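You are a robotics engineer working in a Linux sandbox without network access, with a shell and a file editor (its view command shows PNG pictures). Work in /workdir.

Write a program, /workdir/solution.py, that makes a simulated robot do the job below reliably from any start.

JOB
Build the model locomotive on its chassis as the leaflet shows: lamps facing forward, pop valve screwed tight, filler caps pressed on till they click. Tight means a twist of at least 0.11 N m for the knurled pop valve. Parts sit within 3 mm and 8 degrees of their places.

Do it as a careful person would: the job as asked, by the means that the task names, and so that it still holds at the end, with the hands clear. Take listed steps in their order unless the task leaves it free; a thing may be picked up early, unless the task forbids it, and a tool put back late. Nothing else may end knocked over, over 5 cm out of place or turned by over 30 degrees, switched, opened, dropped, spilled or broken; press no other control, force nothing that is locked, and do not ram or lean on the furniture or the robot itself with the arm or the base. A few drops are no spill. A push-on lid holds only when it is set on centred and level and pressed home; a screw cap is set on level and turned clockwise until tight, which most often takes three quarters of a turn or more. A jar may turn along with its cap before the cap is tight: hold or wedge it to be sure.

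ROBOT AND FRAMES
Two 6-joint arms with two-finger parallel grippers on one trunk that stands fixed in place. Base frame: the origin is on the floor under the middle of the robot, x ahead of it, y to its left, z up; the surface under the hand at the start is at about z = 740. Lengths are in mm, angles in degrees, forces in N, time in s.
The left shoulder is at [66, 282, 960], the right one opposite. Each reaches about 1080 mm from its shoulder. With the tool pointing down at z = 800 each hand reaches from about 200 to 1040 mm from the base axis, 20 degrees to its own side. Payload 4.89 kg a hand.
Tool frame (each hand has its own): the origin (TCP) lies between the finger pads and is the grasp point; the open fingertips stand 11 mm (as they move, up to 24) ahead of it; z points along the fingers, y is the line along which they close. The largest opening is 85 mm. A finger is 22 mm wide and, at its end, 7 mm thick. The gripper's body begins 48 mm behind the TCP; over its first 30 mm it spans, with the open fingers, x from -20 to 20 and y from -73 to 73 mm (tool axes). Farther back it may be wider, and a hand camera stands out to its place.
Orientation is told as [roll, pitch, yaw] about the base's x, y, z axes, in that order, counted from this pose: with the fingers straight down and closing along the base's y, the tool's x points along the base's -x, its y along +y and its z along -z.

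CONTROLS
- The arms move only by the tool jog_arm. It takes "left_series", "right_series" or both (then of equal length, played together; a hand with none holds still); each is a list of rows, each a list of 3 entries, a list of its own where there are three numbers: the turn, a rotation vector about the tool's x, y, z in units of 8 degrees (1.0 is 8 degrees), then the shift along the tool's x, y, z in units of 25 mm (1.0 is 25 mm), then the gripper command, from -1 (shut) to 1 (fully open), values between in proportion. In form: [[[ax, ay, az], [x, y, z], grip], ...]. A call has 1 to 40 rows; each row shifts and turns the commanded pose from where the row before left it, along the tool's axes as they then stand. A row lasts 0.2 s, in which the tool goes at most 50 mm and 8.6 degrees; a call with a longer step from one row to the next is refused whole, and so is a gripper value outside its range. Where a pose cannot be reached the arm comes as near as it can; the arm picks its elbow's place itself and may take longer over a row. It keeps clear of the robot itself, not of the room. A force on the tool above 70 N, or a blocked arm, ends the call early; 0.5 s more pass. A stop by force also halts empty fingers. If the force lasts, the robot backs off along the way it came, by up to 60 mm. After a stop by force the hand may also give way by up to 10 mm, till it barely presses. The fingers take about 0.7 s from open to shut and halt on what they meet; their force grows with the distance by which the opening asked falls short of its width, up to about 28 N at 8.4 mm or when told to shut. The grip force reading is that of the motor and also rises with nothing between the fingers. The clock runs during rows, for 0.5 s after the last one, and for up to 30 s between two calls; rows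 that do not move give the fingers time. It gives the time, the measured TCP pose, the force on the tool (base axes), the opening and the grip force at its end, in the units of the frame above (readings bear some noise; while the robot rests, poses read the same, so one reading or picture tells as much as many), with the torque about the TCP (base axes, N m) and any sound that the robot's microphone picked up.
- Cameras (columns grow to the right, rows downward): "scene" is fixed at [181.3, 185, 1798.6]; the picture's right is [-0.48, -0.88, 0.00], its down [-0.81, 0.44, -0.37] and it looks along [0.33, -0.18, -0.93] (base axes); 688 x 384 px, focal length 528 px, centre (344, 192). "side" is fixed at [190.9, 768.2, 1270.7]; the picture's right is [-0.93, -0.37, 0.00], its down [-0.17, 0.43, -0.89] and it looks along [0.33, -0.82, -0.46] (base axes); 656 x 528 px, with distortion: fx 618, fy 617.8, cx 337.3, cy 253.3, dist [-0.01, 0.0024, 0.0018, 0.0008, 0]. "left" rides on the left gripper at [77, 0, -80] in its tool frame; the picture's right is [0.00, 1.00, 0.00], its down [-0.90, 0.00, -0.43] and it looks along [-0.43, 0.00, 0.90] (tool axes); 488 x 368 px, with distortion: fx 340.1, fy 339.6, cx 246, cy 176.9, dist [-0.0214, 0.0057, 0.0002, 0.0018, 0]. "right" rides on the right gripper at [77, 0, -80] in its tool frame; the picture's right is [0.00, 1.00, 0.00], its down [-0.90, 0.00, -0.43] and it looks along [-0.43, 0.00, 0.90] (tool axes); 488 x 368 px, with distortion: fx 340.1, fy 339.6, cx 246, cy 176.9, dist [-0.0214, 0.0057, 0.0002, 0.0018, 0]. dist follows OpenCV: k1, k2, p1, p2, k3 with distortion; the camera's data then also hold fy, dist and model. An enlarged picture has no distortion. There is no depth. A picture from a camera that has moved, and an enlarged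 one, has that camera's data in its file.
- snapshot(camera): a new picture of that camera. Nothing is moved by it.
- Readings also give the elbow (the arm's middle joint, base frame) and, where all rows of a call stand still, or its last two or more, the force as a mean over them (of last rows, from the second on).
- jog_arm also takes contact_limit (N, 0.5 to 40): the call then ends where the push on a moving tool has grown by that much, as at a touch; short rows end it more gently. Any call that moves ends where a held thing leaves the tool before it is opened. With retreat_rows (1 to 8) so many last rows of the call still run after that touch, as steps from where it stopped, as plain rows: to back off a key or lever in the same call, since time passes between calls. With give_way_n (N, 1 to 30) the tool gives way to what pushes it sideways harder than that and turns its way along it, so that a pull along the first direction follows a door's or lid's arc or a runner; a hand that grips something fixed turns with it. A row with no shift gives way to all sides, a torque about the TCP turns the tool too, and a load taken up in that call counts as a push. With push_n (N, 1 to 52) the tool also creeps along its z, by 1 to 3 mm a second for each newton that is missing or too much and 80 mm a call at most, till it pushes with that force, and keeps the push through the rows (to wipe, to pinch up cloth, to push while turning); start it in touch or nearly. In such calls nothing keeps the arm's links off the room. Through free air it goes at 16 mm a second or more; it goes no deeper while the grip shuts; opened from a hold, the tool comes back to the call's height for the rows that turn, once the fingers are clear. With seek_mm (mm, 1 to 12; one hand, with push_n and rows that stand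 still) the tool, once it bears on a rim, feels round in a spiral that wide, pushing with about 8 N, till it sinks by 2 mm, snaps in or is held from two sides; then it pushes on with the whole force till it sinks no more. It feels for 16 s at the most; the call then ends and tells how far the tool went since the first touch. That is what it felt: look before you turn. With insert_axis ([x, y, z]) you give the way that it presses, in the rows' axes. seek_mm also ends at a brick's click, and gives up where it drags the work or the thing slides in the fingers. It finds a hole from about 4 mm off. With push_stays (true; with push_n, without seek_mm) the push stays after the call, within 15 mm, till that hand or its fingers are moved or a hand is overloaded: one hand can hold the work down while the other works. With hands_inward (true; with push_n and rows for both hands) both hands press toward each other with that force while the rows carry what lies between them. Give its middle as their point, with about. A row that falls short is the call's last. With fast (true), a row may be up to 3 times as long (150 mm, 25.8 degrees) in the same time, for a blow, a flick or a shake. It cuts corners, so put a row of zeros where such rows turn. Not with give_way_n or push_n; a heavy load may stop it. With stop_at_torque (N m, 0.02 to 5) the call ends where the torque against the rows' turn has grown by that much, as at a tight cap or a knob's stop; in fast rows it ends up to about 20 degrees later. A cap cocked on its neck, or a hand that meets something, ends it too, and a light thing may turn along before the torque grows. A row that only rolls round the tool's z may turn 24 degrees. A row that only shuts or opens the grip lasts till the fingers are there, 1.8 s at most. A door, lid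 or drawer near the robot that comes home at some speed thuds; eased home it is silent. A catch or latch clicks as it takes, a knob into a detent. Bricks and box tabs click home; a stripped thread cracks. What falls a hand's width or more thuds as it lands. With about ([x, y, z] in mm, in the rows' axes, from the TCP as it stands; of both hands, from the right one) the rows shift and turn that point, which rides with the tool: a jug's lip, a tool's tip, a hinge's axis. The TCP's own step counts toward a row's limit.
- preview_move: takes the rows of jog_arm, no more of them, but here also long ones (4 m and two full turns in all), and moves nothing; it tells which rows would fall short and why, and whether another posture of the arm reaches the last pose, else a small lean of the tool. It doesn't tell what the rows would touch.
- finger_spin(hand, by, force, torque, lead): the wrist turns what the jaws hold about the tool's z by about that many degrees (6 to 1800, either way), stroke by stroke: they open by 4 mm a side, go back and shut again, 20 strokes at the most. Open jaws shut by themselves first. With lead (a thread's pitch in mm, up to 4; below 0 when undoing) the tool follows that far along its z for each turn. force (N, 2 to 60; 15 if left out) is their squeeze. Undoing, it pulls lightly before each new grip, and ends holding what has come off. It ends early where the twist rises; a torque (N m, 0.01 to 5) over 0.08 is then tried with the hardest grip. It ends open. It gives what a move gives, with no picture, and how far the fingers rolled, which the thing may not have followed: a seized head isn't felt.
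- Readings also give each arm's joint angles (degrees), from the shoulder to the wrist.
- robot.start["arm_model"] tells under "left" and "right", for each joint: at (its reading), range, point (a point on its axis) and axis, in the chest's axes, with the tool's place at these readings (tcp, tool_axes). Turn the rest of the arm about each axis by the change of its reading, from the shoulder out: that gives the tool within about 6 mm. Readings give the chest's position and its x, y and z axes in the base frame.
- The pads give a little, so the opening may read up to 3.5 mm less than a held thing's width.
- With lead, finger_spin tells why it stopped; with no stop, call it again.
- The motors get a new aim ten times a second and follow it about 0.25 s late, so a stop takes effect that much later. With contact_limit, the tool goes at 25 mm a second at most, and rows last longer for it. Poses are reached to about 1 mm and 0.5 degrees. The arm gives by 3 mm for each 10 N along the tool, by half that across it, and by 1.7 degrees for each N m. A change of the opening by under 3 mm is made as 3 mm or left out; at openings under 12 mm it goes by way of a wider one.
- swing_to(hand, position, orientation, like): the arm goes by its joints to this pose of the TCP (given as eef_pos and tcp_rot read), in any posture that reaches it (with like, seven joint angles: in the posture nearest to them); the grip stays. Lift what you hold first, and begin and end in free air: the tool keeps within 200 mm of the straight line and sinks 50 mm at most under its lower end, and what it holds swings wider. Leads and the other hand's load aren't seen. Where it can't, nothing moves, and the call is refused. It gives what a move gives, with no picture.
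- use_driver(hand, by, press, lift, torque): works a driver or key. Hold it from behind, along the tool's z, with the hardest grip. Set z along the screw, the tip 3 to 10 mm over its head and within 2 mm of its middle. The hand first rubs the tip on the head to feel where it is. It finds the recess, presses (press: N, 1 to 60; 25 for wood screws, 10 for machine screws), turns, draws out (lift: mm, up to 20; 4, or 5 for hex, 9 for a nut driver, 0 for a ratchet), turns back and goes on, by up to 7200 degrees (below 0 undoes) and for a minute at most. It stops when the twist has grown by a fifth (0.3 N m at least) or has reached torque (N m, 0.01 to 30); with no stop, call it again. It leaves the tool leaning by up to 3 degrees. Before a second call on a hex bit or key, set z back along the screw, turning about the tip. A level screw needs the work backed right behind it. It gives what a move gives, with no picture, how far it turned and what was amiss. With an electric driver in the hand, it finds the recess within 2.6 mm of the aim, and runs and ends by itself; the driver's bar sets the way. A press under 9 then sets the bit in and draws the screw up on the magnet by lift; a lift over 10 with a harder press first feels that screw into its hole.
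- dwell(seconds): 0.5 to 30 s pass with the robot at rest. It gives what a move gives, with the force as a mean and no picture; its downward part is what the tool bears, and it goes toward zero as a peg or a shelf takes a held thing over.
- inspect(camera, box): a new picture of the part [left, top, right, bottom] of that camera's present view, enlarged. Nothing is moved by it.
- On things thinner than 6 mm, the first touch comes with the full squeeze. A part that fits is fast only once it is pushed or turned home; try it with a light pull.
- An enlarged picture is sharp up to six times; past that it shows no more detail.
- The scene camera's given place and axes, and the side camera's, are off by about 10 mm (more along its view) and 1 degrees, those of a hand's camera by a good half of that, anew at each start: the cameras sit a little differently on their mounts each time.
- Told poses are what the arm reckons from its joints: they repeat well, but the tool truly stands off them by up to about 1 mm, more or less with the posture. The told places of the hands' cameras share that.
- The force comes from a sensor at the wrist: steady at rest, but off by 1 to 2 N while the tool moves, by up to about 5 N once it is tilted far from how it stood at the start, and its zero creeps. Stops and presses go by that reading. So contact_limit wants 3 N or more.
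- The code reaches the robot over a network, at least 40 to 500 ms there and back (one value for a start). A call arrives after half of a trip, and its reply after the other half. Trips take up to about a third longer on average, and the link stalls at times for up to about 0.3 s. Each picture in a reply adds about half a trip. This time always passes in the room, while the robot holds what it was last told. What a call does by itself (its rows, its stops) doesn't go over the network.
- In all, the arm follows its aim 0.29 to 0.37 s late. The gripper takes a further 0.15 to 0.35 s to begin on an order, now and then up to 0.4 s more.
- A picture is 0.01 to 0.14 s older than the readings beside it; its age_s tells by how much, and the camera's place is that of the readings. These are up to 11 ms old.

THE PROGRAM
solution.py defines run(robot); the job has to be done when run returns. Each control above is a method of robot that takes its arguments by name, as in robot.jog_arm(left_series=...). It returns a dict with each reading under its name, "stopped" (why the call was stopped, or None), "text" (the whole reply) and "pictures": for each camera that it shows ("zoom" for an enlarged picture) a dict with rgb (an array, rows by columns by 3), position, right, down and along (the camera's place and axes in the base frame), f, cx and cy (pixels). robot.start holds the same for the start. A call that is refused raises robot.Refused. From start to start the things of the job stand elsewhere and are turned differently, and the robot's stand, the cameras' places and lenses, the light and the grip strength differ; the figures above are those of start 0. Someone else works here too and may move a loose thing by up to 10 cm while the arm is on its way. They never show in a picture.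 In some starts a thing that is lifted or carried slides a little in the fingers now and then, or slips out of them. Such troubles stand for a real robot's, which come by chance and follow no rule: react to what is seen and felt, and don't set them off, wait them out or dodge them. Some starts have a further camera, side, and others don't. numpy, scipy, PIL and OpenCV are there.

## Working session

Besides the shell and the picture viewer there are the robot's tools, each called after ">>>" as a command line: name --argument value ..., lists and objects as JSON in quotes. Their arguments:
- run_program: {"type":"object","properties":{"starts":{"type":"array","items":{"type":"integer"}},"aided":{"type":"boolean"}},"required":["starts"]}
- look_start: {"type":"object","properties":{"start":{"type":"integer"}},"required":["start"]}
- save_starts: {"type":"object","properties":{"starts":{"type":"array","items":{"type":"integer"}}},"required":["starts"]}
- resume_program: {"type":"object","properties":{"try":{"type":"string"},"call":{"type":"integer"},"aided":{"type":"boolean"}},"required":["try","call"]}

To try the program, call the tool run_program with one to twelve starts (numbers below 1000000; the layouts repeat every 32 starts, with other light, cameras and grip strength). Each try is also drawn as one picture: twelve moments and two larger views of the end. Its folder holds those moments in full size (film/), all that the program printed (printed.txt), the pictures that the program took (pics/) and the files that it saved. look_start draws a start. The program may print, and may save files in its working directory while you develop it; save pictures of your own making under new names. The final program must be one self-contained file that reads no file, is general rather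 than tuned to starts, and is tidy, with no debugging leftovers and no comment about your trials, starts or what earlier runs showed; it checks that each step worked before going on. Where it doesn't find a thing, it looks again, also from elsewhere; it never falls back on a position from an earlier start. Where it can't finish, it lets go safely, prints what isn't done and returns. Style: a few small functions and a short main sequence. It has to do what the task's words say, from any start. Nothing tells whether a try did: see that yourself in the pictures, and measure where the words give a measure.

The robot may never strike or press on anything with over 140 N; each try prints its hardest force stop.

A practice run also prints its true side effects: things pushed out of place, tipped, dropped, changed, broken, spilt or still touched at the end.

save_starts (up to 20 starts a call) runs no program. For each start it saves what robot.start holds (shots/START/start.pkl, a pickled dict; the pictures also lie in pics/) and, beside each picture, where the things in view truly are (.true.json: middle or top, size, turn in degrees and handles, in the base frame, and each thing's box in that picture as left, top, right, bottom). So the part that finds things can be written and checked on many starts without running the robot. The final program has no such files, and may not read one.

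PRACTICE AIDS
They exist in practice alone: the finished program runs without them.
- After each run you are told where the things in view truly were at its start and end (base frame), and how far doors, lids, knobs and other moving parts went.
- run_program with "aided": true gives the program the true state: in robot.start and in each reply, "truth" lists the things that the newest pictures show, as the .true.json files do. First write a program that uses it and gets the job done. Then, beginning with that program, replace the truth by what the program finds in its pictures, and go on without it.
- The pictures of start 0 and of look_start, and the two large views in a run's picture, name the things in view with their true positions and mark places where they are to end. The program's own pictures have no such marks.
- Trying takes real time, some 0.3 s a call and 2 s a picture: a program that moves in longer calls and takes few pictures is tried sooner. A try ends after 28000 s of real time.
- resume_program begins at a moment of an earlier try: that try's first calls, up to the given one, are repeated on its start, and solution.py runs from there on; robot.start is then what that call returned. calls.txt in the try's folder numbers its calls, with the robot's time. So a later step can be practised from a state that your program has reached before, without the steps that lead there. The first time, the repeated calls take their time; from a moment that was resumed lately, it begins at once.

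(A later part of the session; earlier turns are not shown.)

```bash
cd /workdir && cat src/80_gripping.py src/85_handling.py
```

```text
# ---------------------------------------------------------------- choosing grips

USUAL_GAP, NARROW_GAP = 3.0, 1.4        # room at each side of a part between the opened fingers
LEAST_ROOM = 0.7
AWKWARD = 3.6                           # the cost from which a plan is worth some effort to avoid


@dataclass
class Grips:
    tools: np.ndarray       # poses in the part's frame
    widths: np.ndarray
    holds: np.ndarray       # costs for how badly each holds
    levers: np.ndarray      # the part's weight twists it out of the fingers where this, taken level, reaches 1

    def __getitem__(self, picks):
        return Grips(*(column[picks] for column in vars(self).values()))

    def strains(self, places):
        """For each grip and each pose of the part, costs for the tool's lean and the twist in the fingers."""
        ups = np.einsum("ni,gij->gnj", places[:, 2, :3], self.tools[:, :3, :3])
        leans, twists = angle_between(ups, -Z), np.linalg.norm(np.cross(self.levers[:, None], ups), axis=2)
        return np.where((leans < 95) & (twists < 1), (leans / 55) ** 2 + 4 * twists ** 2, np.inf)


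def pinch_grips(kind, axis, spans, frame, axes):
    """The columns of the grips for one pinch and one orientation of the tool."""
    low, high = np.array(spans, float).T
    width, middle = (high - low) @ axis, (high + low) / 2
    patch = grid(*[[middle[k]] if axis[k] else spaced(*spans[k], max(0.5, (high - low)[k] / 30)) for k in range(3)])
    x, _, z = ((patch - middle) @ axes).T
    aside, tip = grid((x.max() + 7) * np.linspace(-1, 1, 9),
                      z.min() + np.array([2.5, 4, 5.5, 7, 9, 11, 13.5, 16, 19, 23, 28, 34])).T
    bites = np.minimum(10.5 - np.abs(x - aside[:, None]), tip[:, None] - z) * (tip[:, None] - z < 37)
    shares = (bites > 0.3) / np.maximum((bites > 0.3).sum(1, keepdims=True), 1)
    means = shares @ patch
    spreads = np.sqrt(np.maximum(shares @ np.sum(patch ** 2, 1) - np.sum(means ** 2, 1), 0))
    levers = apply(inverse(frame), kind.balance) - means
    costs = (3 / (spreads + 1) + (4 + kind.weight) / (np.maximum(bites.max(1), 0) + 0.5) + np.abs(shares @ x - aside) / 20
             + np.linalg.norm(levers[:, :2], axis=1) / 50)
    wide = (apply(inverse(frame), kind.cloud) - middle) @ axes
    wide = wide[np.abs(np.abs(wide[:, 1]) - width / 2 - 9.5) < 9]
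    blocked = ((np.abs(wide[:, 0] - aside[:, None]) < 11) & (wide[:, 2] < tip[:, None])).any(1)
    good = (costs < 3.2) & ~blocked
    tools = frame @ poses(middle + np.c_[aside, 0 * tip, tip - tip_reach(width)] @ axes.T, [axes] * len(tip))
    levers = levers @ axes * (kind.weight / 30 / (spreads + 1))[:, None]
    return tools[good], np.full(good.sum(), width), costs[good], levers[good]


def grips_from(kind, pinches):
    found = []
    for axis, spans, frame in pinches:
        angles = [0] if axis is Z and len(kind.twins) == ROUND else [*range(0, 360, 15), 170, 175, 185, 190]
        for angle, sign in grid(angles, (1, -1) if axis is Z or len(kind.twins) == 1 else (1,)):
            z = turn(axis, angle) @ (X if axis is Z else Z)
            found.append(pinch_grips(kind, axis, spans, frame, np.c_[np.cross(sign * axis, z), sign * axis, z]))
    return Grips(*map(np.concatenate, zip(*found)))


@lru_cache(maxsize=None)
def grips_for(kind):
    return grips_from(kind, kind.pinches)


def rough_grips(part):
    """Grips across a small part's whole outline as it lies; it may turn between the fingers as they close."""
    kind, pinches = part.shape, []
    for yaw in range(0, 180, 15):
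        frame = pose(kind.balance, level(part)[:3, :3].T @ turn(Z, yaw))
        ways = apply(inverse(frame), kind.hull)[:, 1]
        pinches.append(pinch(Y, (-4, 4), (ways.min(), ways.max()), (-3, 3), frame=frame))
    return grips_from(kind, pinches)


@dataclass
class Plan:
    hand: Hand
    grip: np.ndarray        # the tool in the part's frame
    width: float
    opening: float          # of the fingers on their way to the part
    start: np.ndarray       # the part where it is taken
    end: np.ndarray         # the part where it is let go
    way: np.ndarray         # the direction that it comes from to get there
    cost: float
    slack: float = 4.0      # how much farther than planned the fingers may close


def opened(width, gap=USUAL_GAP):
    return min(width + 2 * gap, OPEN)


def tightness(gap):
    return np.where(gap > LEAST_ROOM, 1.6 / np.clip(gap, LEAST_ROOM, 4) - 0.4, np.inf)


def first_costs(hand, grips, places, gap, way, things):
    """For each grip and place: costs for the posture and for repeating a failure, and for crowded fingertips."""
    costs = grips.strains(places)
    tight, (g, n) = np.full(costs.shape, np.inf), np.nonzero(np.isfinite(costs))
    tools = places[n] @ grips.tools[g]
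    margins = np.min([joints_for(hand.side, pose(offset) @ tools)[1] for offset in (O, 45 * way + 20 * Z)], axis=0)
    beyond = np.maximum(tools[:, 1, 3] * MIRROR[hand.side][1], 0)
    repeats = sum(np.exp(-np.sum(((tools - tried)[:, :3] / [0.6, 0.6, 0.6, 25]) ** 2, (1, 2))) for tried in hand.tried)
    costs[g, n] += 1.5 / np.maximum(margins, 1.5) + beyond / 300 + 0.7 * repeats
    g, n, tools, least = (column[margins > 1.5] for column in (g, n, tools, np.full(len(g), 4.0)))
    for x, sign, out in grid((-11, 11), (-1, 1), (0, gap + 7.5)) if len(g) else ():
        corners = np.c_[x + 0 * least, sign * (grips.widths[g] / 2 + out), tip_reach(grips.widths[g]), 1 + 0 * least]
        least = np.minimum(least, gaps(pose(), np.einsum("nij,nj->ni", tools, corners) * [1, 1, 1, 0], things, 4.0))
    tight[g, n] = tightness(least)
    return costs, tight


def working_room(side, tool, width, gap, direction, things):
    """The least room that the hand has while its fingers work at this pose, and on its way there."""
    least, wide = 4.0, opened(width, gap)
    for way, opening in ((0, wide), (0, width), (10, wide), (25, wide), (50, wide)):
        if least > LEAST_ROOM:
            least = hand_room(side, shifted(tool, way * direction), opening, things, least)
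    return least


def plan_grip(hand, part, grips, gap, ends, way, things):
    """The best of the grips that takes the part as it lies and lets it go at one of the end poses, or None.

    Costs start out as hopeful guesses, which are put right one by one for whichever grip is in the lead."""
    places, spaces, ways = [level(part) @ part.shape.twins, np.array(ends)], (gap, USUAL_GAP), (Z, way)
    grips = grips[np.isfinite(grips.strains(places[1])).any(1)]
    grips = grips[np.isfinite(sum(first_costs(hand, grips, places[0], gap, Z, things))).any(1)]
    costs, tight = zip(*[first_costs(hand, grips, places[k], spaces[k], ways[k], things) for k in (0, 1)])
    checked, doubts = [np.zeros(cost.shape, bool) for cost in costs], [np.zeros(cost.shape) for cost in costs]
    best, holds = [(cost + more).min(1) for cost, more in zip(costs, tight)], grips.holds + (USUAL_GAP - gap) / 2
    for _ in range(1500):
        totals = holds + best[0] + best[1]
        if np.isinf(totals).all():
            break
        g = totals.argmin()
        grip, width = grips.tools[g], grips.widths[g]
        picks = [(costs[k][g] + tight[k][g] + doubts[k][g]).argmin() for k in (0, 1)]
        unchecked = [k for k in (0, 1) if not checked[k][g, picks[k]]]
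        if unchecked:
            k = unchecked[0]
            pick, tool = picks[k], places[k][picks[k]] @ grip
            least = working_room(hand.side, tool, width, spaces[k], way if k else -tool[:3, 2], things)
            alike = (np.abs(grips.tools - grip)[:, :3, :3].max((1, 2)) < 1e-6) & (grips.widths == width)
            doubts[k][alike & ~checked[k][:, pick], pick] += 0.15 * min(tightness(least) - tight[k][g, pick], 2.0)
            tight[k][g, pick], doubts[k][g, pick], checked[k][g, pick] = tightness(least), 0, True
            tight[k][alike & (np.linalg.norm((grips.tools - grip)[:, :3, 3], axis=1) < -least), pick] = np.inf
            best[k][alike] = (costs[k][alike] + tight[k][alike] + doubts[k][alike]).min(1)
        elif room(grip, hand_balls(round(width) + 2), [Thing(part.shape, pose())]) > 0.3:
            return Plan(hand, grip, width, opened(width, gap), places[0][picks[0]], places[1][picks[1]], way, totals[g])
        else:
            holds[g] = np.inf
    return None


def level(part):
    """The part's pose; a round part's is rolled about its axis until its y is level."""
    if len(part.shape.twins) < ROUND:
        return part.pose
    z = part.pose[:3, 2]
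    y = unit(np.cross(Z, z) + 1e-6 * Y)
    return pose(part.pose[:3, 3], np.c_[np.cross(y, z), y, z])


def best_plan(bench, part, grips, ends, way=Z, foreseen=()):
    plans, things = [], [*bench.things(part), *foreseen]
    for gap in (USUAL_GAP, NARROW_GAP):
        if all(plan.cost > AWKWARD for plan in plans):
            plans += filter(None, [plan_grip(hand, part, grips, gap, ends, way, things) for hand in bench.hands])
    return min(plans, key=lambda plan: plan.cost + 0.3 * is_parked(plan.hand), default=None)


def will_be_shut_in(bench, part):
    """Whether the model will be in the way of taking the part when its turn comes."""
    last = max(k for k, step in enumerate(bench.steps) if step.kind is part.shape)
    model = [Thing(step.kind, bench.seat(step)) for step in bench.steps[:last]]
    ends = level(part) @ part.shape.twins
    now, later = (best_plan(bench, part, grips_for(part.shape), ends, Z, foreseen) for foreseen in ([], model))
    LOG(*["  shut in?", part.shape.name, now and now.cost, later and later.cost] * int(not later or not now or later.cost > now.cost + 0.3))
    return now and (not later or later.cost > now.cost + 1.2)


# ---------------------------------------------------------------- turning parts over

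def grounded(kind, T):
    return shifted(T, -apply(T, kind.hull)[:, 2].min() * Z)


def ground_costs(kind, T):
    """For each grip, the cost of holding the part at this pose over bare level ground."""
    grips, places = grips_for(kind), T @ kind.twins
    costs = grips.strains(places)
    for width in np.unique(grips.widths):
        spans, these = np.array(hand_boxes(width) + hand_boxes(opened(width))), grips.widths == width
        ups = np.einsum("ni,gij->gnj", places[:, 2], grips.tools[these])
        lows = ups[..., :3] @ spans.mean(2).T - np.abs(ups[..., :3]) @ np.ptp(spans, axis=2).T / 2
        costs[these] += tightness(ups[..., 3] + (lows - np.tile(EXTRA_ROOM, 2)).min(2) - 0.2)
    return costs.min(1)


def releases(kind, rest):
    """Poses, a little raised or tilted at most, from which a part drops into this rest, each with a cost for the drop."""
    found = [(shifted(rest, drop * Z), drop / 5) for drop in (0, 3, 6)]
    for axis in (Y, -Y) if len(kind.twins) == ROUND else (Y, -Y, X, -X):
        tilted = [grounded(kind, pose(O, turn(axis, angle)) @ rest) for angle in range(0, 90, 10)]
        heights = np.array([apply(T, kind.balance)[2] for T in tilted])
        if heights[2] < heights[0] - 1:
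            return []                   # it would not stay standing
        found += [(tilted[k], 0.8 + (heights[k] - heights[0]) / 20) for k in (2, 4, 6) if all(np.diff(heights[:k + 3]) > 0)]
    return found


@lru_cache(maxsize=None)
def ways_to_set_down(kind):
    """For each rest: the cost of getting the part ready from there, and its releases with each grip's cost for them."""
    holds, up = grips_for(kind).holds, X if kind in (DOOR, BUFFER) else Z
    ways = [[(T, drop + ground_costs(kind, T)) for T, drop in releases(kind, rest)] for rest in kind.rests]
    takings = np.array([holds + ground_costs(kind, rest) for rest in kind.rests])
    left = np.where(kind.rests[:, 2, :3] @ up == np.max(kind.rests[:, 2, :3] @ up), 0, 30.0)
    for _ in range(3):
        onward = np.min([costs + left[k] for k, each in enumerate(ways) for _, costs in each], axis=0)
        left = np.minimum(left, 1 + (takings + onward).min(1))
    return list(zip(left, ways))


def standing_things(bench, part):
    """The other things that rise above the mat."""
    return [thing for thing in bench.things(part) if apply(thing.pose, thing.shape.hull)[:, 2].max() > bench.frame[2, 3] + MAT_TOP + 1]


def free_spot(bench, part, near):
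    """A place on the mat with room all round the part, near to a point and handy to the robot."""
    spots = apply(bench.frame, grid(range(-320, 321, 20), range(-150, 61, 15), [MAT_TOP]))
    standing = standing_things(bench, part)
    clear = np.min([gaps(pose(height * Z), np.c_[spots, np.zeros(len(spots))], standing, 200.0) for height in (5, 50)], 0)
    far = np.linalg.norm(spots - near, axis=1) / 600 + ((np.linalg.norm(spots[:, :2], axis=1) - 540) / 280) ** 4
    crowded = 60 / np.clip(clear - part.shape.radius, 5, 90) + np.maximum(part.shape.radius + 5 - clear, 0)
    return spots[np.argmin(far + crowded + bench.rng.random(len(far)) / 4)]


def is_vacant(bench, part, T):
    """Whether the part would have room at this pose on the mat."""
    return room(shifted(T, 6 * Z), balls_of(part.shape), bench.things(part)) > 4


def plan_setting_down(bench, part):
    """A move to a free spot that turns the part readier to go on, or else leaves it lying as it does, or None."""
    kind, spot = part.shape, free_spot(bench, part, part.centre)
    places = [pose(spot, turn(Z, yaw)) for yaw in bench.rng.permutation(18) * 20]
    as_it_lies = grounded(kind, pose(O, level(part)[:3, :3]) @ pose(-kind.centre))
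    grips, halves = grips_for(kind), kind.twins[::max(len(kind.twins) // 2, 1)]

    def plan_for(grips, T, count):
        vacant = [place @ T for place in places if is_vacant(bench, part, place @ T)][:count]
        return best_plan(bench, part, grips, [end @ half for end in vacant for half in halves]) if vacant else None

    taking, options = grips.holds + ground_costs(kind, as_it_lies), []
    now = (kind.rests[:, None] @ kind.twins @ inverse(as_it_lies))[..., 2, 2].max(1).argmax()
    for left, ways in ways_to_set_down(kind):
        if left < ways_to_set_down(kind)[now][0] - 0.5:
            options += sorted([(left + np.min(taking + costs), T) for T, costs in ways], key=lambda option: option[0])[:4]
    for total, T in sorted(options, key=lambda option: option[0])[:8]:
        plan = total < np.inf and plan_for(grips, T, len(places))
        LOG("  setting down", kind.name, total, T[2].round(2), plan and plan.cost)
        if plan and plan.cost < total + 2:
            return plan
    plan = plan_for(grips, as_it_lies, 3)
    LOG("  as it lies", plan and plan.cost)
    if not plan and kind.radius < OPEN / 2 - USUAL_GAP:
        plan = plan_for(rough_grips(part), as_it_lies, 3)
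        LOG("  rough", plan and plan.cost)
        return plan and replace(plan, slack=plan.width - 4, cost=plan.cost + AWKWARD)
    return plan
# ---------------------------------------------------------------- handling parts

def grasp(bench, plan, part):
    """Closes the fingers on the part; returns the pose at which they found it."""
    hand, kind = plan.hand, part.shape
    LOG("  plan", hand.side, "cost", plan.cost, "w", plan.width, "grip", plan.grip[:3, 3], "leans", [angle_between((T @ plan.grip)[:3, 2], -Z).round() for T in (plan.start, plan.end)])
    hand.tried.append(plan.start @ plan.grip)
    make_way_for(bench, hand)
    ready_fingers(bench, hand, plan.opening)
    tool = plan.start @ plan.grip
    above = way_out(bench, hand, tool, -tool[:3, 2], 30)
    travel(bench, hand, advanced(above, -8))
    hand.slide(above, 4.0)
    start = last_look(bench, hand, part) @ plan.start
    tool = start @ plan.grip
    hand.slide(advanced(tool, -20), 8.0)
    if not hand.slide(tool, 5.0, contact_limit=6):
        if np.linalg.norm((hand.pose - tool)[:3, 3]) > 2:
            raise Setback(f"the fingers met something on their way to the {kind.name}")
        hand.slide(advanced(hand.pose, -2))
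    hand.set_fingers(0)
    LOG("  gripped", kind.name, "opening", hand.opening, "of", plan.width, "miss", P6(inverse(tool) @ hand.pose), "F", hand.force)
    if not -plan.slack < hand.opening - plan.width < 2:
        raise Setback(f"the fingers did not close on the {kind.name}")
    return start


def take(bench, plan, part):
    """Grips the part and lifts it clear."""
    hand, kind, start = plan.hand, part.shape, grasp(bench, plan, part)
    hand.load, hand.width = (part, centred_between_fingers(inverse(hand.pose) @ start, plan.grip)), hand.opening
    if abs(start[2, 2]) < 0.15 and start[2, 3] > bench.floor(start[:3, 3]) + 25 and kind in (DOOR, BUFFER):
        hand.slide(shifted(hand.pose, (kind.depth + 4) * start[:3, 2]), 4.0)          # out of the hole that it sticks in
    hand.slide(way_out(bench, hand, hand.pose, Z, 12), 5.0)
    LOG("  weight", kind.name, kind.weight, hand.note(bench.robot.dwell(seconds=0.5))["text"][:0], hand.force)


def last_look(bench, hand, part):
    """Makes sure that the part still lies under the fingers; returns the small motion that corrects its pose."""
    view, others = hand.view(apply(part.pose, part.shape.hull)), bench.things(part)
    T = fit_edges(part.shape, part.pose, [view], others, prior=leeway([1.5, 1.5, 0.3], [0.5, 0.5, 1.5]))
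    support, count = edge_support(part.shape, T, [view], others)
    LOG("  last look", view.index, support, count, P6(T @ inverse(part.pose))[3:], apply(T, part.shape.centre) - part.centre)
    if count > 25 and support < 0.3:
        raise Setback(f"the {part.shape.name} is no longer where it was")
    motion, part.pose = T @ inverse(part.pose), T
    return motion


def centred_between_fingers(held, grip):
    """The fingers square a part to themselves as they close."""
    closing = held[:3, :3] @ grip[:3, 1]
    squared = pose(O, aligning(closing, Y)) @ held
    return shifted(squared, -apply(squared, grip[:3, 3])[1] * Y)


def check_grip(bench, hand):
    """Looks how the part sits in the fingers, for it may have slid. The greater the slide, the clearer it has to show."""
    part, axes = hand.load[0], hand.pose[:3, :3]
    view, others = hand.view(apply(part.pose, part.shape.hull)), bench.things(part)
    sinking, pads = unit(axes[2, 1] * axes[:, 1] - Z), apply(hand.pose, (tip_reach(hand.opening) - 6) * Z)

    def belief(T):
        motion = T @ inverse(part.pose)
        return (even_support(part.shape, T, view, others) - np.linalg.norm(turn_vector(motion)) / 130
                - np.linalg.norm(apply(motion, pads) - pads) / 45)

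    fits = [fit_edges(part.shape, part.pose, [view], others, prior=leeway([0.5, 0.15, 0.5], [0.7, 1.5, 0.7], axes))]
    if belief(fits[0]) < 0.55:
        prior = leeway([4, 0.15, 0.7], [0.7, 8, 0.7], np.c_[sinking, axes[:, 1], np.cross(sinking, axes[:, 1])])
        fits += [fit_edges(part.shape, nudged(part.pose, np.r_[way * sinking, angle * axes[:, 1]], pads), [view], others,
                           prior=prior) for way, angle in grid((0, 3, 7), range(-24, 25, 6))]
    T = max(fits, key=belief)
    LOG("  in hand", view.index, belief(fits[0]), belief(T), (apply(T, part.shape.centre) - part.centre) @ axes, turn_vector(T @ inverse(part.pose)) @ axes)
    if belief(T) > 0.25:
        hand.load, part.pose = (part, inverse(hand.pose) @ T), T


def carry_over(bench, hand, end, way, height):
    """Brings the held part to this height over its place, and makes sure that the hand can follow it down."""
    part, above = hand.load[0], way_out(bench, hand, hand.holding_at(end), way, height + 8)
    travel(bench, hand, shifted(above, 6 * way))
    hand.slide(above, 3.0)
    check_grip(bench, hand)
    if hand_room(hand.side, hand.holding_at(end), hand.opening, bench.things(part)) < -1:
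        raise Setback(f"the {part.shape.name} has slid too far in the fingers")


def let_go(bench, hand, way=Z):
    """Opens the fingers and backs the hand out into free air."""
    hand.load = None
    hand.set_fingers(opened(hand.opening))
    back = -hand.pose[:3, 2]

    def roominess(direction):
        return sum(min(spare_room(bench, hand, shifted(hand.pose, far * direction)), 2.5) for far in (3, 7, 12, 18, 26, 40))

    direction = max((back, way, Z, unit(back + way), unit(back + Z)), key=roominess)
    hand.slide(way_out(bench, hand, hand.pose, direction, 30), 6.0)


def set_down(bench, hand, end):
    """Lowers the held part on to the mat and lets it go."""
    carry_over(bench, hand, end, Z, 4)
    hand.slide(hand.holding_at(shifted(end, 6 * Z)), 5.0, contact_limit=5)
    hand.slide(hand.holding_at(shifted(end, -6 * Z)), 2.0, contact_limit=3)
    if hand.load[0].pose[2, 3] > end[2, 3] + 10:
        raise Setback(f"something lies under the {hand.load[0].shape.name}")
    let_go(bench, hand)


def put_aside(bench, hand):
    """Sets the held part down on a free spot, turned as near as can be to the way it is held."""
    part = hand.load[0]
    spot, things = free_spot(bench, part, part.centre - 250 * Y * MIRROR[hand.side]), bench.things(part)
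    up = part.pose[2, :3]
    rest = min((rest @ twin for rest in part.shape.rests for twin in part.shape.twins), key=lambda T: -T[2, :3] @ up)
    hanging = pose(O, part.pose[:3, :3]) @ pose(-part.shape.centre)
    ends = [pose(spot + lift * Z, turn(Z, yaw)) @ T for lift in (0, 5, 10, 20) for yaw in range(0, 360, 30)
            for T in (rest, shifted(hanging, -apply(hanging, part.shape.hull)[:, 2].min() * Z))]
    set_down(bench, hand, max(ends, key=lambda T: 9 * is_vacant(bench, part, T)
                              + min(hand_room(hand.side, hand.holding_at(T), hand.opening + 6, things), 1)))


def tip_up(bench, bunker):
    """Stands up the bunker that lies on its face, rolling it over its lower edge by its top stub; tells whether it did."""
    edge, rise = apply(bunker.pose, BUNKER.hull[:, 0].min() * X), turn_vector(aligning(bunker.pose[:3, 2], Z))
    arc = [nudged(bunker.pose, np.r_[O, share * rise], edge) for share in np.linspace(0, 1, 31)]
    grips = grips_from(BUNKER, BUNKER.pinches[-1:])
    plan = best_plan(bench, bunker, replace(grips, levers=0 * grips.levers), arc[-1:])
    if plan:
        correction = grasp(bench, plan, bunker) @ inverse(plan.start)
        plan.hand.play([correction @ T @ plan.grip for T in arc])
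        bunker.pose = correction @ plan.end
        let_go(bench, plan.hand)
    return bool(plan)


def rearrange(bench, part, most=np.inf):
    """Moves a part to where it lies handier, if that costs no more than so much; tells whether it did."""
    if part.shape is BUNKER and part.pose[2, 0] > 0.9:
        return tip_up(bench, part)
    plan = plan_setting_down(bench, part)
    if not plan or plan.cost > most:
        return False
    take(bench, plan, part)
    set_down(bench, plan.hand, plan.end)
    bench.moves += 1
    return True


def ways_to_open_ground(bench, part):
    """Short level shifts of the part, first those that give it most room and lead away from the mat's rim."""
    inward = (np.mean(MAT_SPANS[1]) - apply(inverse(bench.frame), part.centre)[1]) * bench.frame[:3, 1]

    def merit(way):
        spaces = [gaps(shifted(part.pose, share * way + 3 * Z), balls_of(part.shape), standing_things(bench, part), 30.0)
                  for share in (0.3, 0.6, 1, 1.5)]
        return sum(space.mean() + 2 * min(space.min(), 0) for space in spaces) + way @ inward / 800 + 2 * bench.rng.random()

    return sorted(36 * spokes(Z, 24), key=merit, reverse=True)[:16]


def shove(bench, part):
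    """Pushes a part toward open ground with the shut fingers, set behind it as low as there is room for."""
    middle, heights = apply(part.pose, part.shape.balance), apply(part.pose, part.shape.hull)[:, 2]
    heights, others = heights.min() + np.linspace(2, 0.75 * np.ptp(heights), 5), bench.things(part)
    for way, height, yaw in product(ways_to_open_ground(bench, part), heights, range(0, 360, 90)):
        tool = pose(at(*middle[:2], height + tip_reach(0)), turn(Z, yaw + np.degrees(np.arctan2(way[1], way[0]))) @ DOWN)
        backed = [shifted(tool, -back * unit(way)) for back in range(0, 120, 2)]
        tool = next((T for T in backed if room(T, hand_balls(0), [part], 3.0) > 1.5), tool)
        for hand in bench.hands if tool is not backed[0] else ():
            if all(hand_room(hand.side, shifted(tool, offset), 0, others) > 1 for offset in (O, way, 15 * Z, 40 * Z)):
                LOG("  shove", part.shape.name, way, height - heights[0], yaw)
                make_way_for(bench, hand)
                ready_fingers(bench, hand, 0)
                travel(bench, hand, way_out(bench, hand, tool, Z, 15))
                if hand.slide(tool, 5.0, contact_limit=6):
                    hand.slide(shifted(tool, way), 4.0, contact_limit=15)
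                part.pose = shifted(part.pose, (hand.pose - tool)[:3, 3] * [1, 1, 0])
                hand.slide(shifted(hand.pose, 4 * (Z - unit(way))))
                hand.slide(way_out(bench, hand, hand.pose, Z, 30), 6.0)
                return
    raise Setback(f"the {part.shape.name} cannot be got at where it lies")


def clear_round(bench, part):
    """Moves away the nearest neighbour that hems the part in, or else the part itself."""
    def gap(other):
        return room(part.pose, balls_of(part.shape), [other], 60.0)

    for other in sorted((other for other in bench.loose if other is not part and gap(other) < 60), key=gap):
        if not examine(bench, other):
            return bench.lose(other)
        if rearrange(bench, other):
            return None
    return shove(bench, part)


def recover(bench):
    """Leaves both hands empty and in free air."""
    for hand in bench.hands:
        for _ in range(4):
            try:
                if hand.holds:
                    hand.slide(way_out(bench, hand, hand.pose, Z, 0), 5.0, contact_limit=10)
                    put_aside(bench, hand)
            except Setback as setback:
                print(f"Not set down yet: {setback}.")
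        if hand.load:
            bench.lose(hand.load[0])
        if hand.load or spare_room(bench, hand, hand.pose) < 9:
            let_go(bench, hand)
```

```bash
cd /workdir && cat src/90_building.py; cat x_stress.py; cat S
```

```text
# ---------------------------------------------------------------- building

TIGHT = 0.15                # N m, safely over the 0.11 that the pop valve needs


def find_seat(bench, hand, step):
    """The step's place as the hand's camera sees it from here; the chassis may have crept."""
    chassis, others = bench.chassis, bench.things(bench.chassis)
    view = hand.view(apply(bench.seat(step), grid(*[(-55, 55)] * 2, (-30, 10))))
    T = fit_edges(CHASSIS, chassis.pose, [view], others, prior=leeway([1.5, 1.5, 0.01], [0.01, 0.01, 0.4]))
    support, count = edge_support(CHASSIS, T, [view], others)
    LOG("  chassis", view.index, support, count, (apply(T, step.place[:3, 3]) - bench.seat(step)[:3, 3]), P6(inverse(bench.frame) @ T))
    if support > 0.4 and count > 25:
        bench.move_chassis(T)
    return bench.seat(step)


def look_at_chassis(bench):
    """Measures anew where the chassis stands."""
    hand, chassis, views = hand_for(bench, bench.chassis.centre), bench.chassis, []
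    for _ in range(2):
        views.append(next_view(bench, hand, chassis, views, (280, 340), (12, 30)))
    others, reaches, prior = bench.things(chassis), (8, 6, 4, 2.5, 1.5, 1, 0.6, 0.4), leeway([10, 10, 0.01], [0.01, 0.01, 3])
    fits = [fit_edges(CHASSIS, chassis.pose, views, others, reaches[first:], prior) for first in (0, 2, 4)]
    supports = [edge_support(CHASSIS, T, views, others)[0] for T in fits]
    LOG("  chassis anew", views[0].index, np.round(supports, 2), P6(inverse(chassis.pose) @ fits[np.argmax(supports)]), P6(inverse(bench.frame) @ fits[np.argmax(supports)]))
    if max(supports) > 0.35:
        bench.move_chassis(fits[np.argmax(supports)])
    bench.jostled = False


def insert(bench, plan, step):
    """Sets the held part on its place, feeling for it if need be, until it has sunk home."""
    hand, kind, way = plan.hand, step.kind, plan.way
    twin, part = inverse(bench.seat(step)) @ plan.end, hand.load[0]
    hand.tried.append(plan.end @ plan.grip)

    def height():
        return (part.pose - end)[:3, 3] @ way - kind.proud

    for _ in range(2):
        carry_over(bench, hand, bench.seat(step) @ twin, way, kind.depth)
        bench.begun, bench.jostled = step, bench.jostled or way[2] < 0.5
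        end = find_seat(bench, hand, step) @ twin
        hand.slide(hand.holding_at(shifted(end, (kind.depth + 4) * way)), 5.0, contact_limit=5)
        hand.slide(hand.holding_at(shifted(end, -3 * way)), 2.0, contact_limit=4)
        LOG("    touch", P6(inverse(end) @ part.pose), "F", hand.force, "op", hand.opening)
        if height() > kind.depth + 5:
            raise Setback(f"something is in the way of the {kind.name}")
        before = np.inf
        while 1.0 < height() < before - 1.5:
            before = height()
            hand.push(-way, 8, rows=8)
            LOG("    push", P6(inverse(end) @ part.pose), "F", hand.force)
        if height() > 1.8:
            bench.jostled = True
            hand.push(-way, 12, seek_mm=4)
            LOG("    seek", P6(inverse(end) @ part.pose), "F", hand.force)
        if height() <= 1.8:
            return hand.tried.clear()
        hand.slide(shifted(hand.pose, (kind.depth + 4) * way), 4.0)
    raise Setback(f"the {kind.name} would not go on")


def put_on(bench, step, part):
    """Puts the part on its place, or else makes it easier to get at."""
    kind, goal = step.kind, bench.seat(step)
    plan = best_plan(bench, part, grips_for(kind), goal @ kind.twins, goal[:3, 2])
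    cost = plan.cost if plan else np.inf
    if cost > AWKWARD + bench.moves and rearrange(bench, part, cost):
        return
    if not plan:
        return clear_round(bench, part)
    take(bench, plan, part)
    for hand in bench.hands:
        hand.clicked = False
    insert(bench, plan, step)
    part.pose = advanced(bench.seat(step) @ inverse(goal) @ plan.end, kind.proud)
    let_go(bench, plan.hand, plan.way)


def screw_tight(bench, valve):
    """Turns the valve clockwise until it has twice refused to go further."""
    valve.pose = pose(valve.pose[:3, 3], bench.chassis.pose[:3, :3])
    grips = grips_from(VALVE, VALVE.pinches[:1])
    plan = best_plan(bench, valve, grips[np.abs(grips.tools[:, :2, 2:]).max((1, 2)) < 0.01], valve.pose @ VALVE.twins)
    if not plan:
        raise Setback("the pop valve cannot be gripped for turning")
    hand, refusals = plan.hand, 0
    grasp(bench, plan, valve)
    top = hand.pose[2, 3]
    for _ in range(8):
        reply = hand.note(bench.robot.finger_spin(hand=hand.side, by=720, torque=TIGHT, lead=1.5))
        refusals = refusals + 1 if "rose to the torque" in reply["text"] else 0
        LOG("  sunk", top - hand.pose[2, 3], hand.force)
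        if refusals == 2:
            break
    valve.pose = shifted(valve.pose, (hand.pose[2, 3] - top) * Z)
    let_go(bench, hand)
    return refusals == 2


def press_home(bench, cap, seat):
    """Presses a cap down with the shut fingertips; tells whether it has clicked, or is felt to be fully down."""
    hand, reach = hand_for(bench, cap.centre), cap.shape.hull[:, 2].max() + tip_reach(0)
    over = cap.pose[:3, 3] + (reach + 10) * Z
    tool = max((pose(over, turn(Z, yaw) @ DOWN) for yaw in range(0, 360, 15)),
               key=lambda T: min(hand_room(hand.side, advanced(T, 10), 0, bench.things(cap)), 8)
               - np.linalg.norm(turn_vector(T @ inverse(hand.pose))) / 100)
    ready_fingers(bench, hand, 0)
    travel(bench, hand, advanced(tool, -8))
    hand.slide(advanced(tool, 4), 3.0)
    hand.slide(advanced(tool, 14), 2.0, contact_limit=4)
    LOG("  touched", hand.pose[2, 3] - tip_reach(0) - 13 - bench.frame[2, 3], hand.force)
    for force in (34, 45):
        hand.push(-Z, force, rows=10)
        clicked = any(each.clicked for each in bench.hands)
        LOG("  pressed", clicked, hand.pose[2, 3] - tip_reach(0) - 13 - bench.frame[2, 3], hand.force)
        if clicked:
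            break
    home = clicked or hand.pose[2, 3] - reach < seat[2, 3] - 0.3
    hand.slide(advanced(tool, -25))
    cap.pose = shifted(cap.pose, home * (seat - cap.pose)[2, 3] * Z)
    return home


def in_place(bench, step, part, proud=0.0):
    """Whether the part, as last seen, has sunk on to its pegs, or stands no more than so much too high on them."""
    kind, offsets = step.kind, inverse(bench.seat(step) @ step.kind.twins) @ part.pose
    shift = apply(inverse(bench.seat(step)), part.centre) - kind.centre
    angle = (angle_between(offsets[0][:3, 2], Z) if len(offsets) == ROUND
             else min(np.linalg.norm(turn_vector(offset)) for offset in offsets))
    LOG(*["  in place?", kind.name, shift, angle] * int(np.linalg.norm(shift) < 20))
    return np.linalg.norm(shift[:2]) < 3.5 and -3.5 < shift[2] < 2.3 + proud and angle < 7.5


def part_on_seat(bench, step):
    """The part that is seen to sit on the step's place, or None."""
    supposed = Thing(step.kind, advanced(bench.seat(step), step.kind.proud))
    near = [part for part in bench.loose if part.shape is step.kind and np.linalg.norm(part.centre - supposed.centre) < 15]
    part = near[0] if near else supposed
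    if not examine(bench, part, search=False) or not in_place(bench, step, part, step.kind.proud):
        return None
    bench.loose += [part] * (not near)
    return part


def attempt(bench, step):
    """Takes a step of the leaflet one stage on, and enters it as built once it has been seen to be right."""
    kind = step.kind
    if bench.jostled:
        look_at_chassis(bench)
    part = bench.begun is step and part_on_seat(bench, step) or find_part(bench, kind, bench.seat(step)[:3, 3])
    if not in_place(bench, step, part, kind.proud):
        return put_on(bench, step, part)
    if kind.proud and not (screw_tight(bench, part) if kind is VALVE else press_home(bench, part, bench.seat(step))):
        raise Setback(f"the {kind.name} is not fast yet")
    if not kind.proud or examine(bench, part, search=False) and in_place(bench, step, part):
        bench.loose.remove(part)
        bench.built[step] = part
    return None


def safely(bench, action, *arguments):
    """Runs an action; after a setback it leaves the hands empty and clear."""
    try:
        action(bench, *arguments)
    except (Setback, ValueError, bench.robot.Refused) as setback:
        print(f"Setback: {setback}.")
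        LOG("SETBACK", setback, traceback.format_exc() if isinstance(setback, ValueError) else "")
        bench.jostled = True
        recover(bench)


def fetch_out(bench, part):
    if not (examine(bench, part) and (not rearrange(bench, part) or examine(bench, part))):
        bench.lose(part)


def lay_out(bench):
    """Finds all the parts, and moves those into the open that the growing model would shut in."""
    for _ in range(3):
        if any(map(bench.missing, LARGEST_FIRST)):
            survey(bench)
    bench.fixed += [Thing(STAND, part.pose) for part in bench.loose if part.shape is FRONT and part.pose[2, 2] > 0.95]
    for _ in range(3):
        shut_in = [part for part in bench.loose if will_be_shut_in(bench, part)]
        for part in shut_in:
            safely(bench, fetch_out, part)
        while bench.lost:
            look_around(bench, bench.lost.pop())
        if not shut_in:
            break


def carry_out(bench, step):
    """Does one step, starting afresh after each setback."""
    bench.moves = 0
    for hand in bench.hands:
        hand.tried.clear()
    for count in range(20):
        LOG("=====", step.kind.name)
        if count in (8, 14):
            bench.duds.clear()
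            safely(bench, survey)
        safely(bench, attempt, step)
        if step in bench.built:
            return
    raise DeadEnd(f"the {step.kind.name} could not be put on")


def check_model(bench):
    """Looks the model over from all round, and strikes off the steps whose part may have shifted since."""
    hand, views = hand_for(bench, bench.chassis.centre), []
    whole = Thing(Shape(box(MOTLEY, (-125, 140), (-55, 55), (-25, 110))), bench.chassis.pose)
    for face in (at(1, 0, 1), at(0, -1, 1), at(-1, 0, 1), at(0, 1, 3)):
        aim(bench, hand, whole, [], (330, 400), (15, 30, 45), bench.frame[:3, :3] @ face)
        views += hand.quarters()
    for step, part in list(bench.built.items()):
        others = bench.things(part)
        T = fit_edges(part.shape, part.pose, views, others, prior=leeway(3, 4))
        support, count = edge_support(part.shape, T, views, others)
        LOG("  check", step.kind.name, support, count, P6(inverse(part.pose) @ T))
        if count > 30 and (support < 0.35 or np.linalg.norm(apply(T, part.shape.centre) - part.centre) > 3):
            bench.loose.append(bench.built.pop(step))


def build(bench):
    """Carries out the steps that are still to do, in the leaflet's order."""
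    for step in bench.steps:
        if step not in bench.built:
            carry_out(bench, step)


def run(robot):
    bench = Bench(robot)
    try:
        get_bearings(bench)
        lay_out(bench)
        build(bench)
        check_model(bench)
        build(bench)
    except Exception as trouble:
        print(f"Stopped: {trouble}.")
        LOG("STOPPED", traceback.format_exc())
    try:
        recover(bench)
        for hand in bench.hands:
            park(bench, hand)
    except (Setback, robot.Refused) as setback:
        print(f"The arms stay where they are: {setback}.")
    undone = [step.kind.name for step in bench.steps if step not in bench.built]
    print("Not done: " + ", ".join(undone) + "." if undone else "The locomotive is built.")
# practice only: lets parts fall in mid-carry, to exercise the recovery
_follow = follow; DROPS = {}; SRNG = []
def follow(hand, route):
    b = BENCH[0]
    if not SRNG: SRNG.append(np.random.default_rng(int(abs(b.robot.start["left_eef_pos"][0]) * 10 + abs(b.robot.start["pictures"]["left"]["rgb"][5, 5].sum()))))
    if hand.load:
        kind = hand.load[0].shape; key = kind.name, len(b.built)
        if key not in DROPS:
            DROPS[key] = 1
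            if SRNG[0].random() < (0.9 if kind in (BUNKER, FRONT) else 0.45):
                tools = []
                for start, end in route: tools += leg(hand.side, start, end, 22.0) + [end]
                k = int(SRNG[0].integers(1, min(len(tools), 22) + 1))
                hand.play(tools[:k]); load, hand.load = hand.load, None
                LOG("TESTDROP", kind.name, k, "of", len(tools), apply(inverse(b.frame), load[0].centre).round())
                hand.set_fingers(opened(hand.opening, 4)); hand.note(b.robot.dwell(seconds=0.7)); hand.set_fingers(0); hand.load = load
                if hand.holds: return _follow(hand, [(hand.pose, route[-1][1])]) if 0 else travel(b, hand, route[-1][1])
                raise Setback(f"the {kind.name} has left the fingers")
    _follow(hand, route)
def build(bench):
    for step in bench.steps:
        if step not in bench.built and step not in DROPS:
            try: carry_out(bench, step)
            except DeadEnd as e:
                LOG("DEADEND", e); DROPS[step] = 1
                if step.kind in (TANK, BOILER, SMOKEBOX): raise
#!/bin/bash
# S RUNNO : summary of the troubles in all starts of a run
for d in /workdir/runs/$1_*; do r=$(basename $d); echo "== $r $(tail -1 $d/log.txt | cut -c1-18)"; /workdir/L $r | grep -E "SETBACK|TESTDROP|DEADEND|STOPPED|seek \[|leant|crack|Traceback|Error|short" | cut -c1-${W:-150}; /workdir/L $r | grep " check " | sed 's/.*check //' | awk -F'[][]' '{split($2,a," "); n=split($1,b," "); if (b[n-1]<0.5 || a[1]^2+a[2]^2+a[3]^2>6) print "   check", $0}'; done
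```

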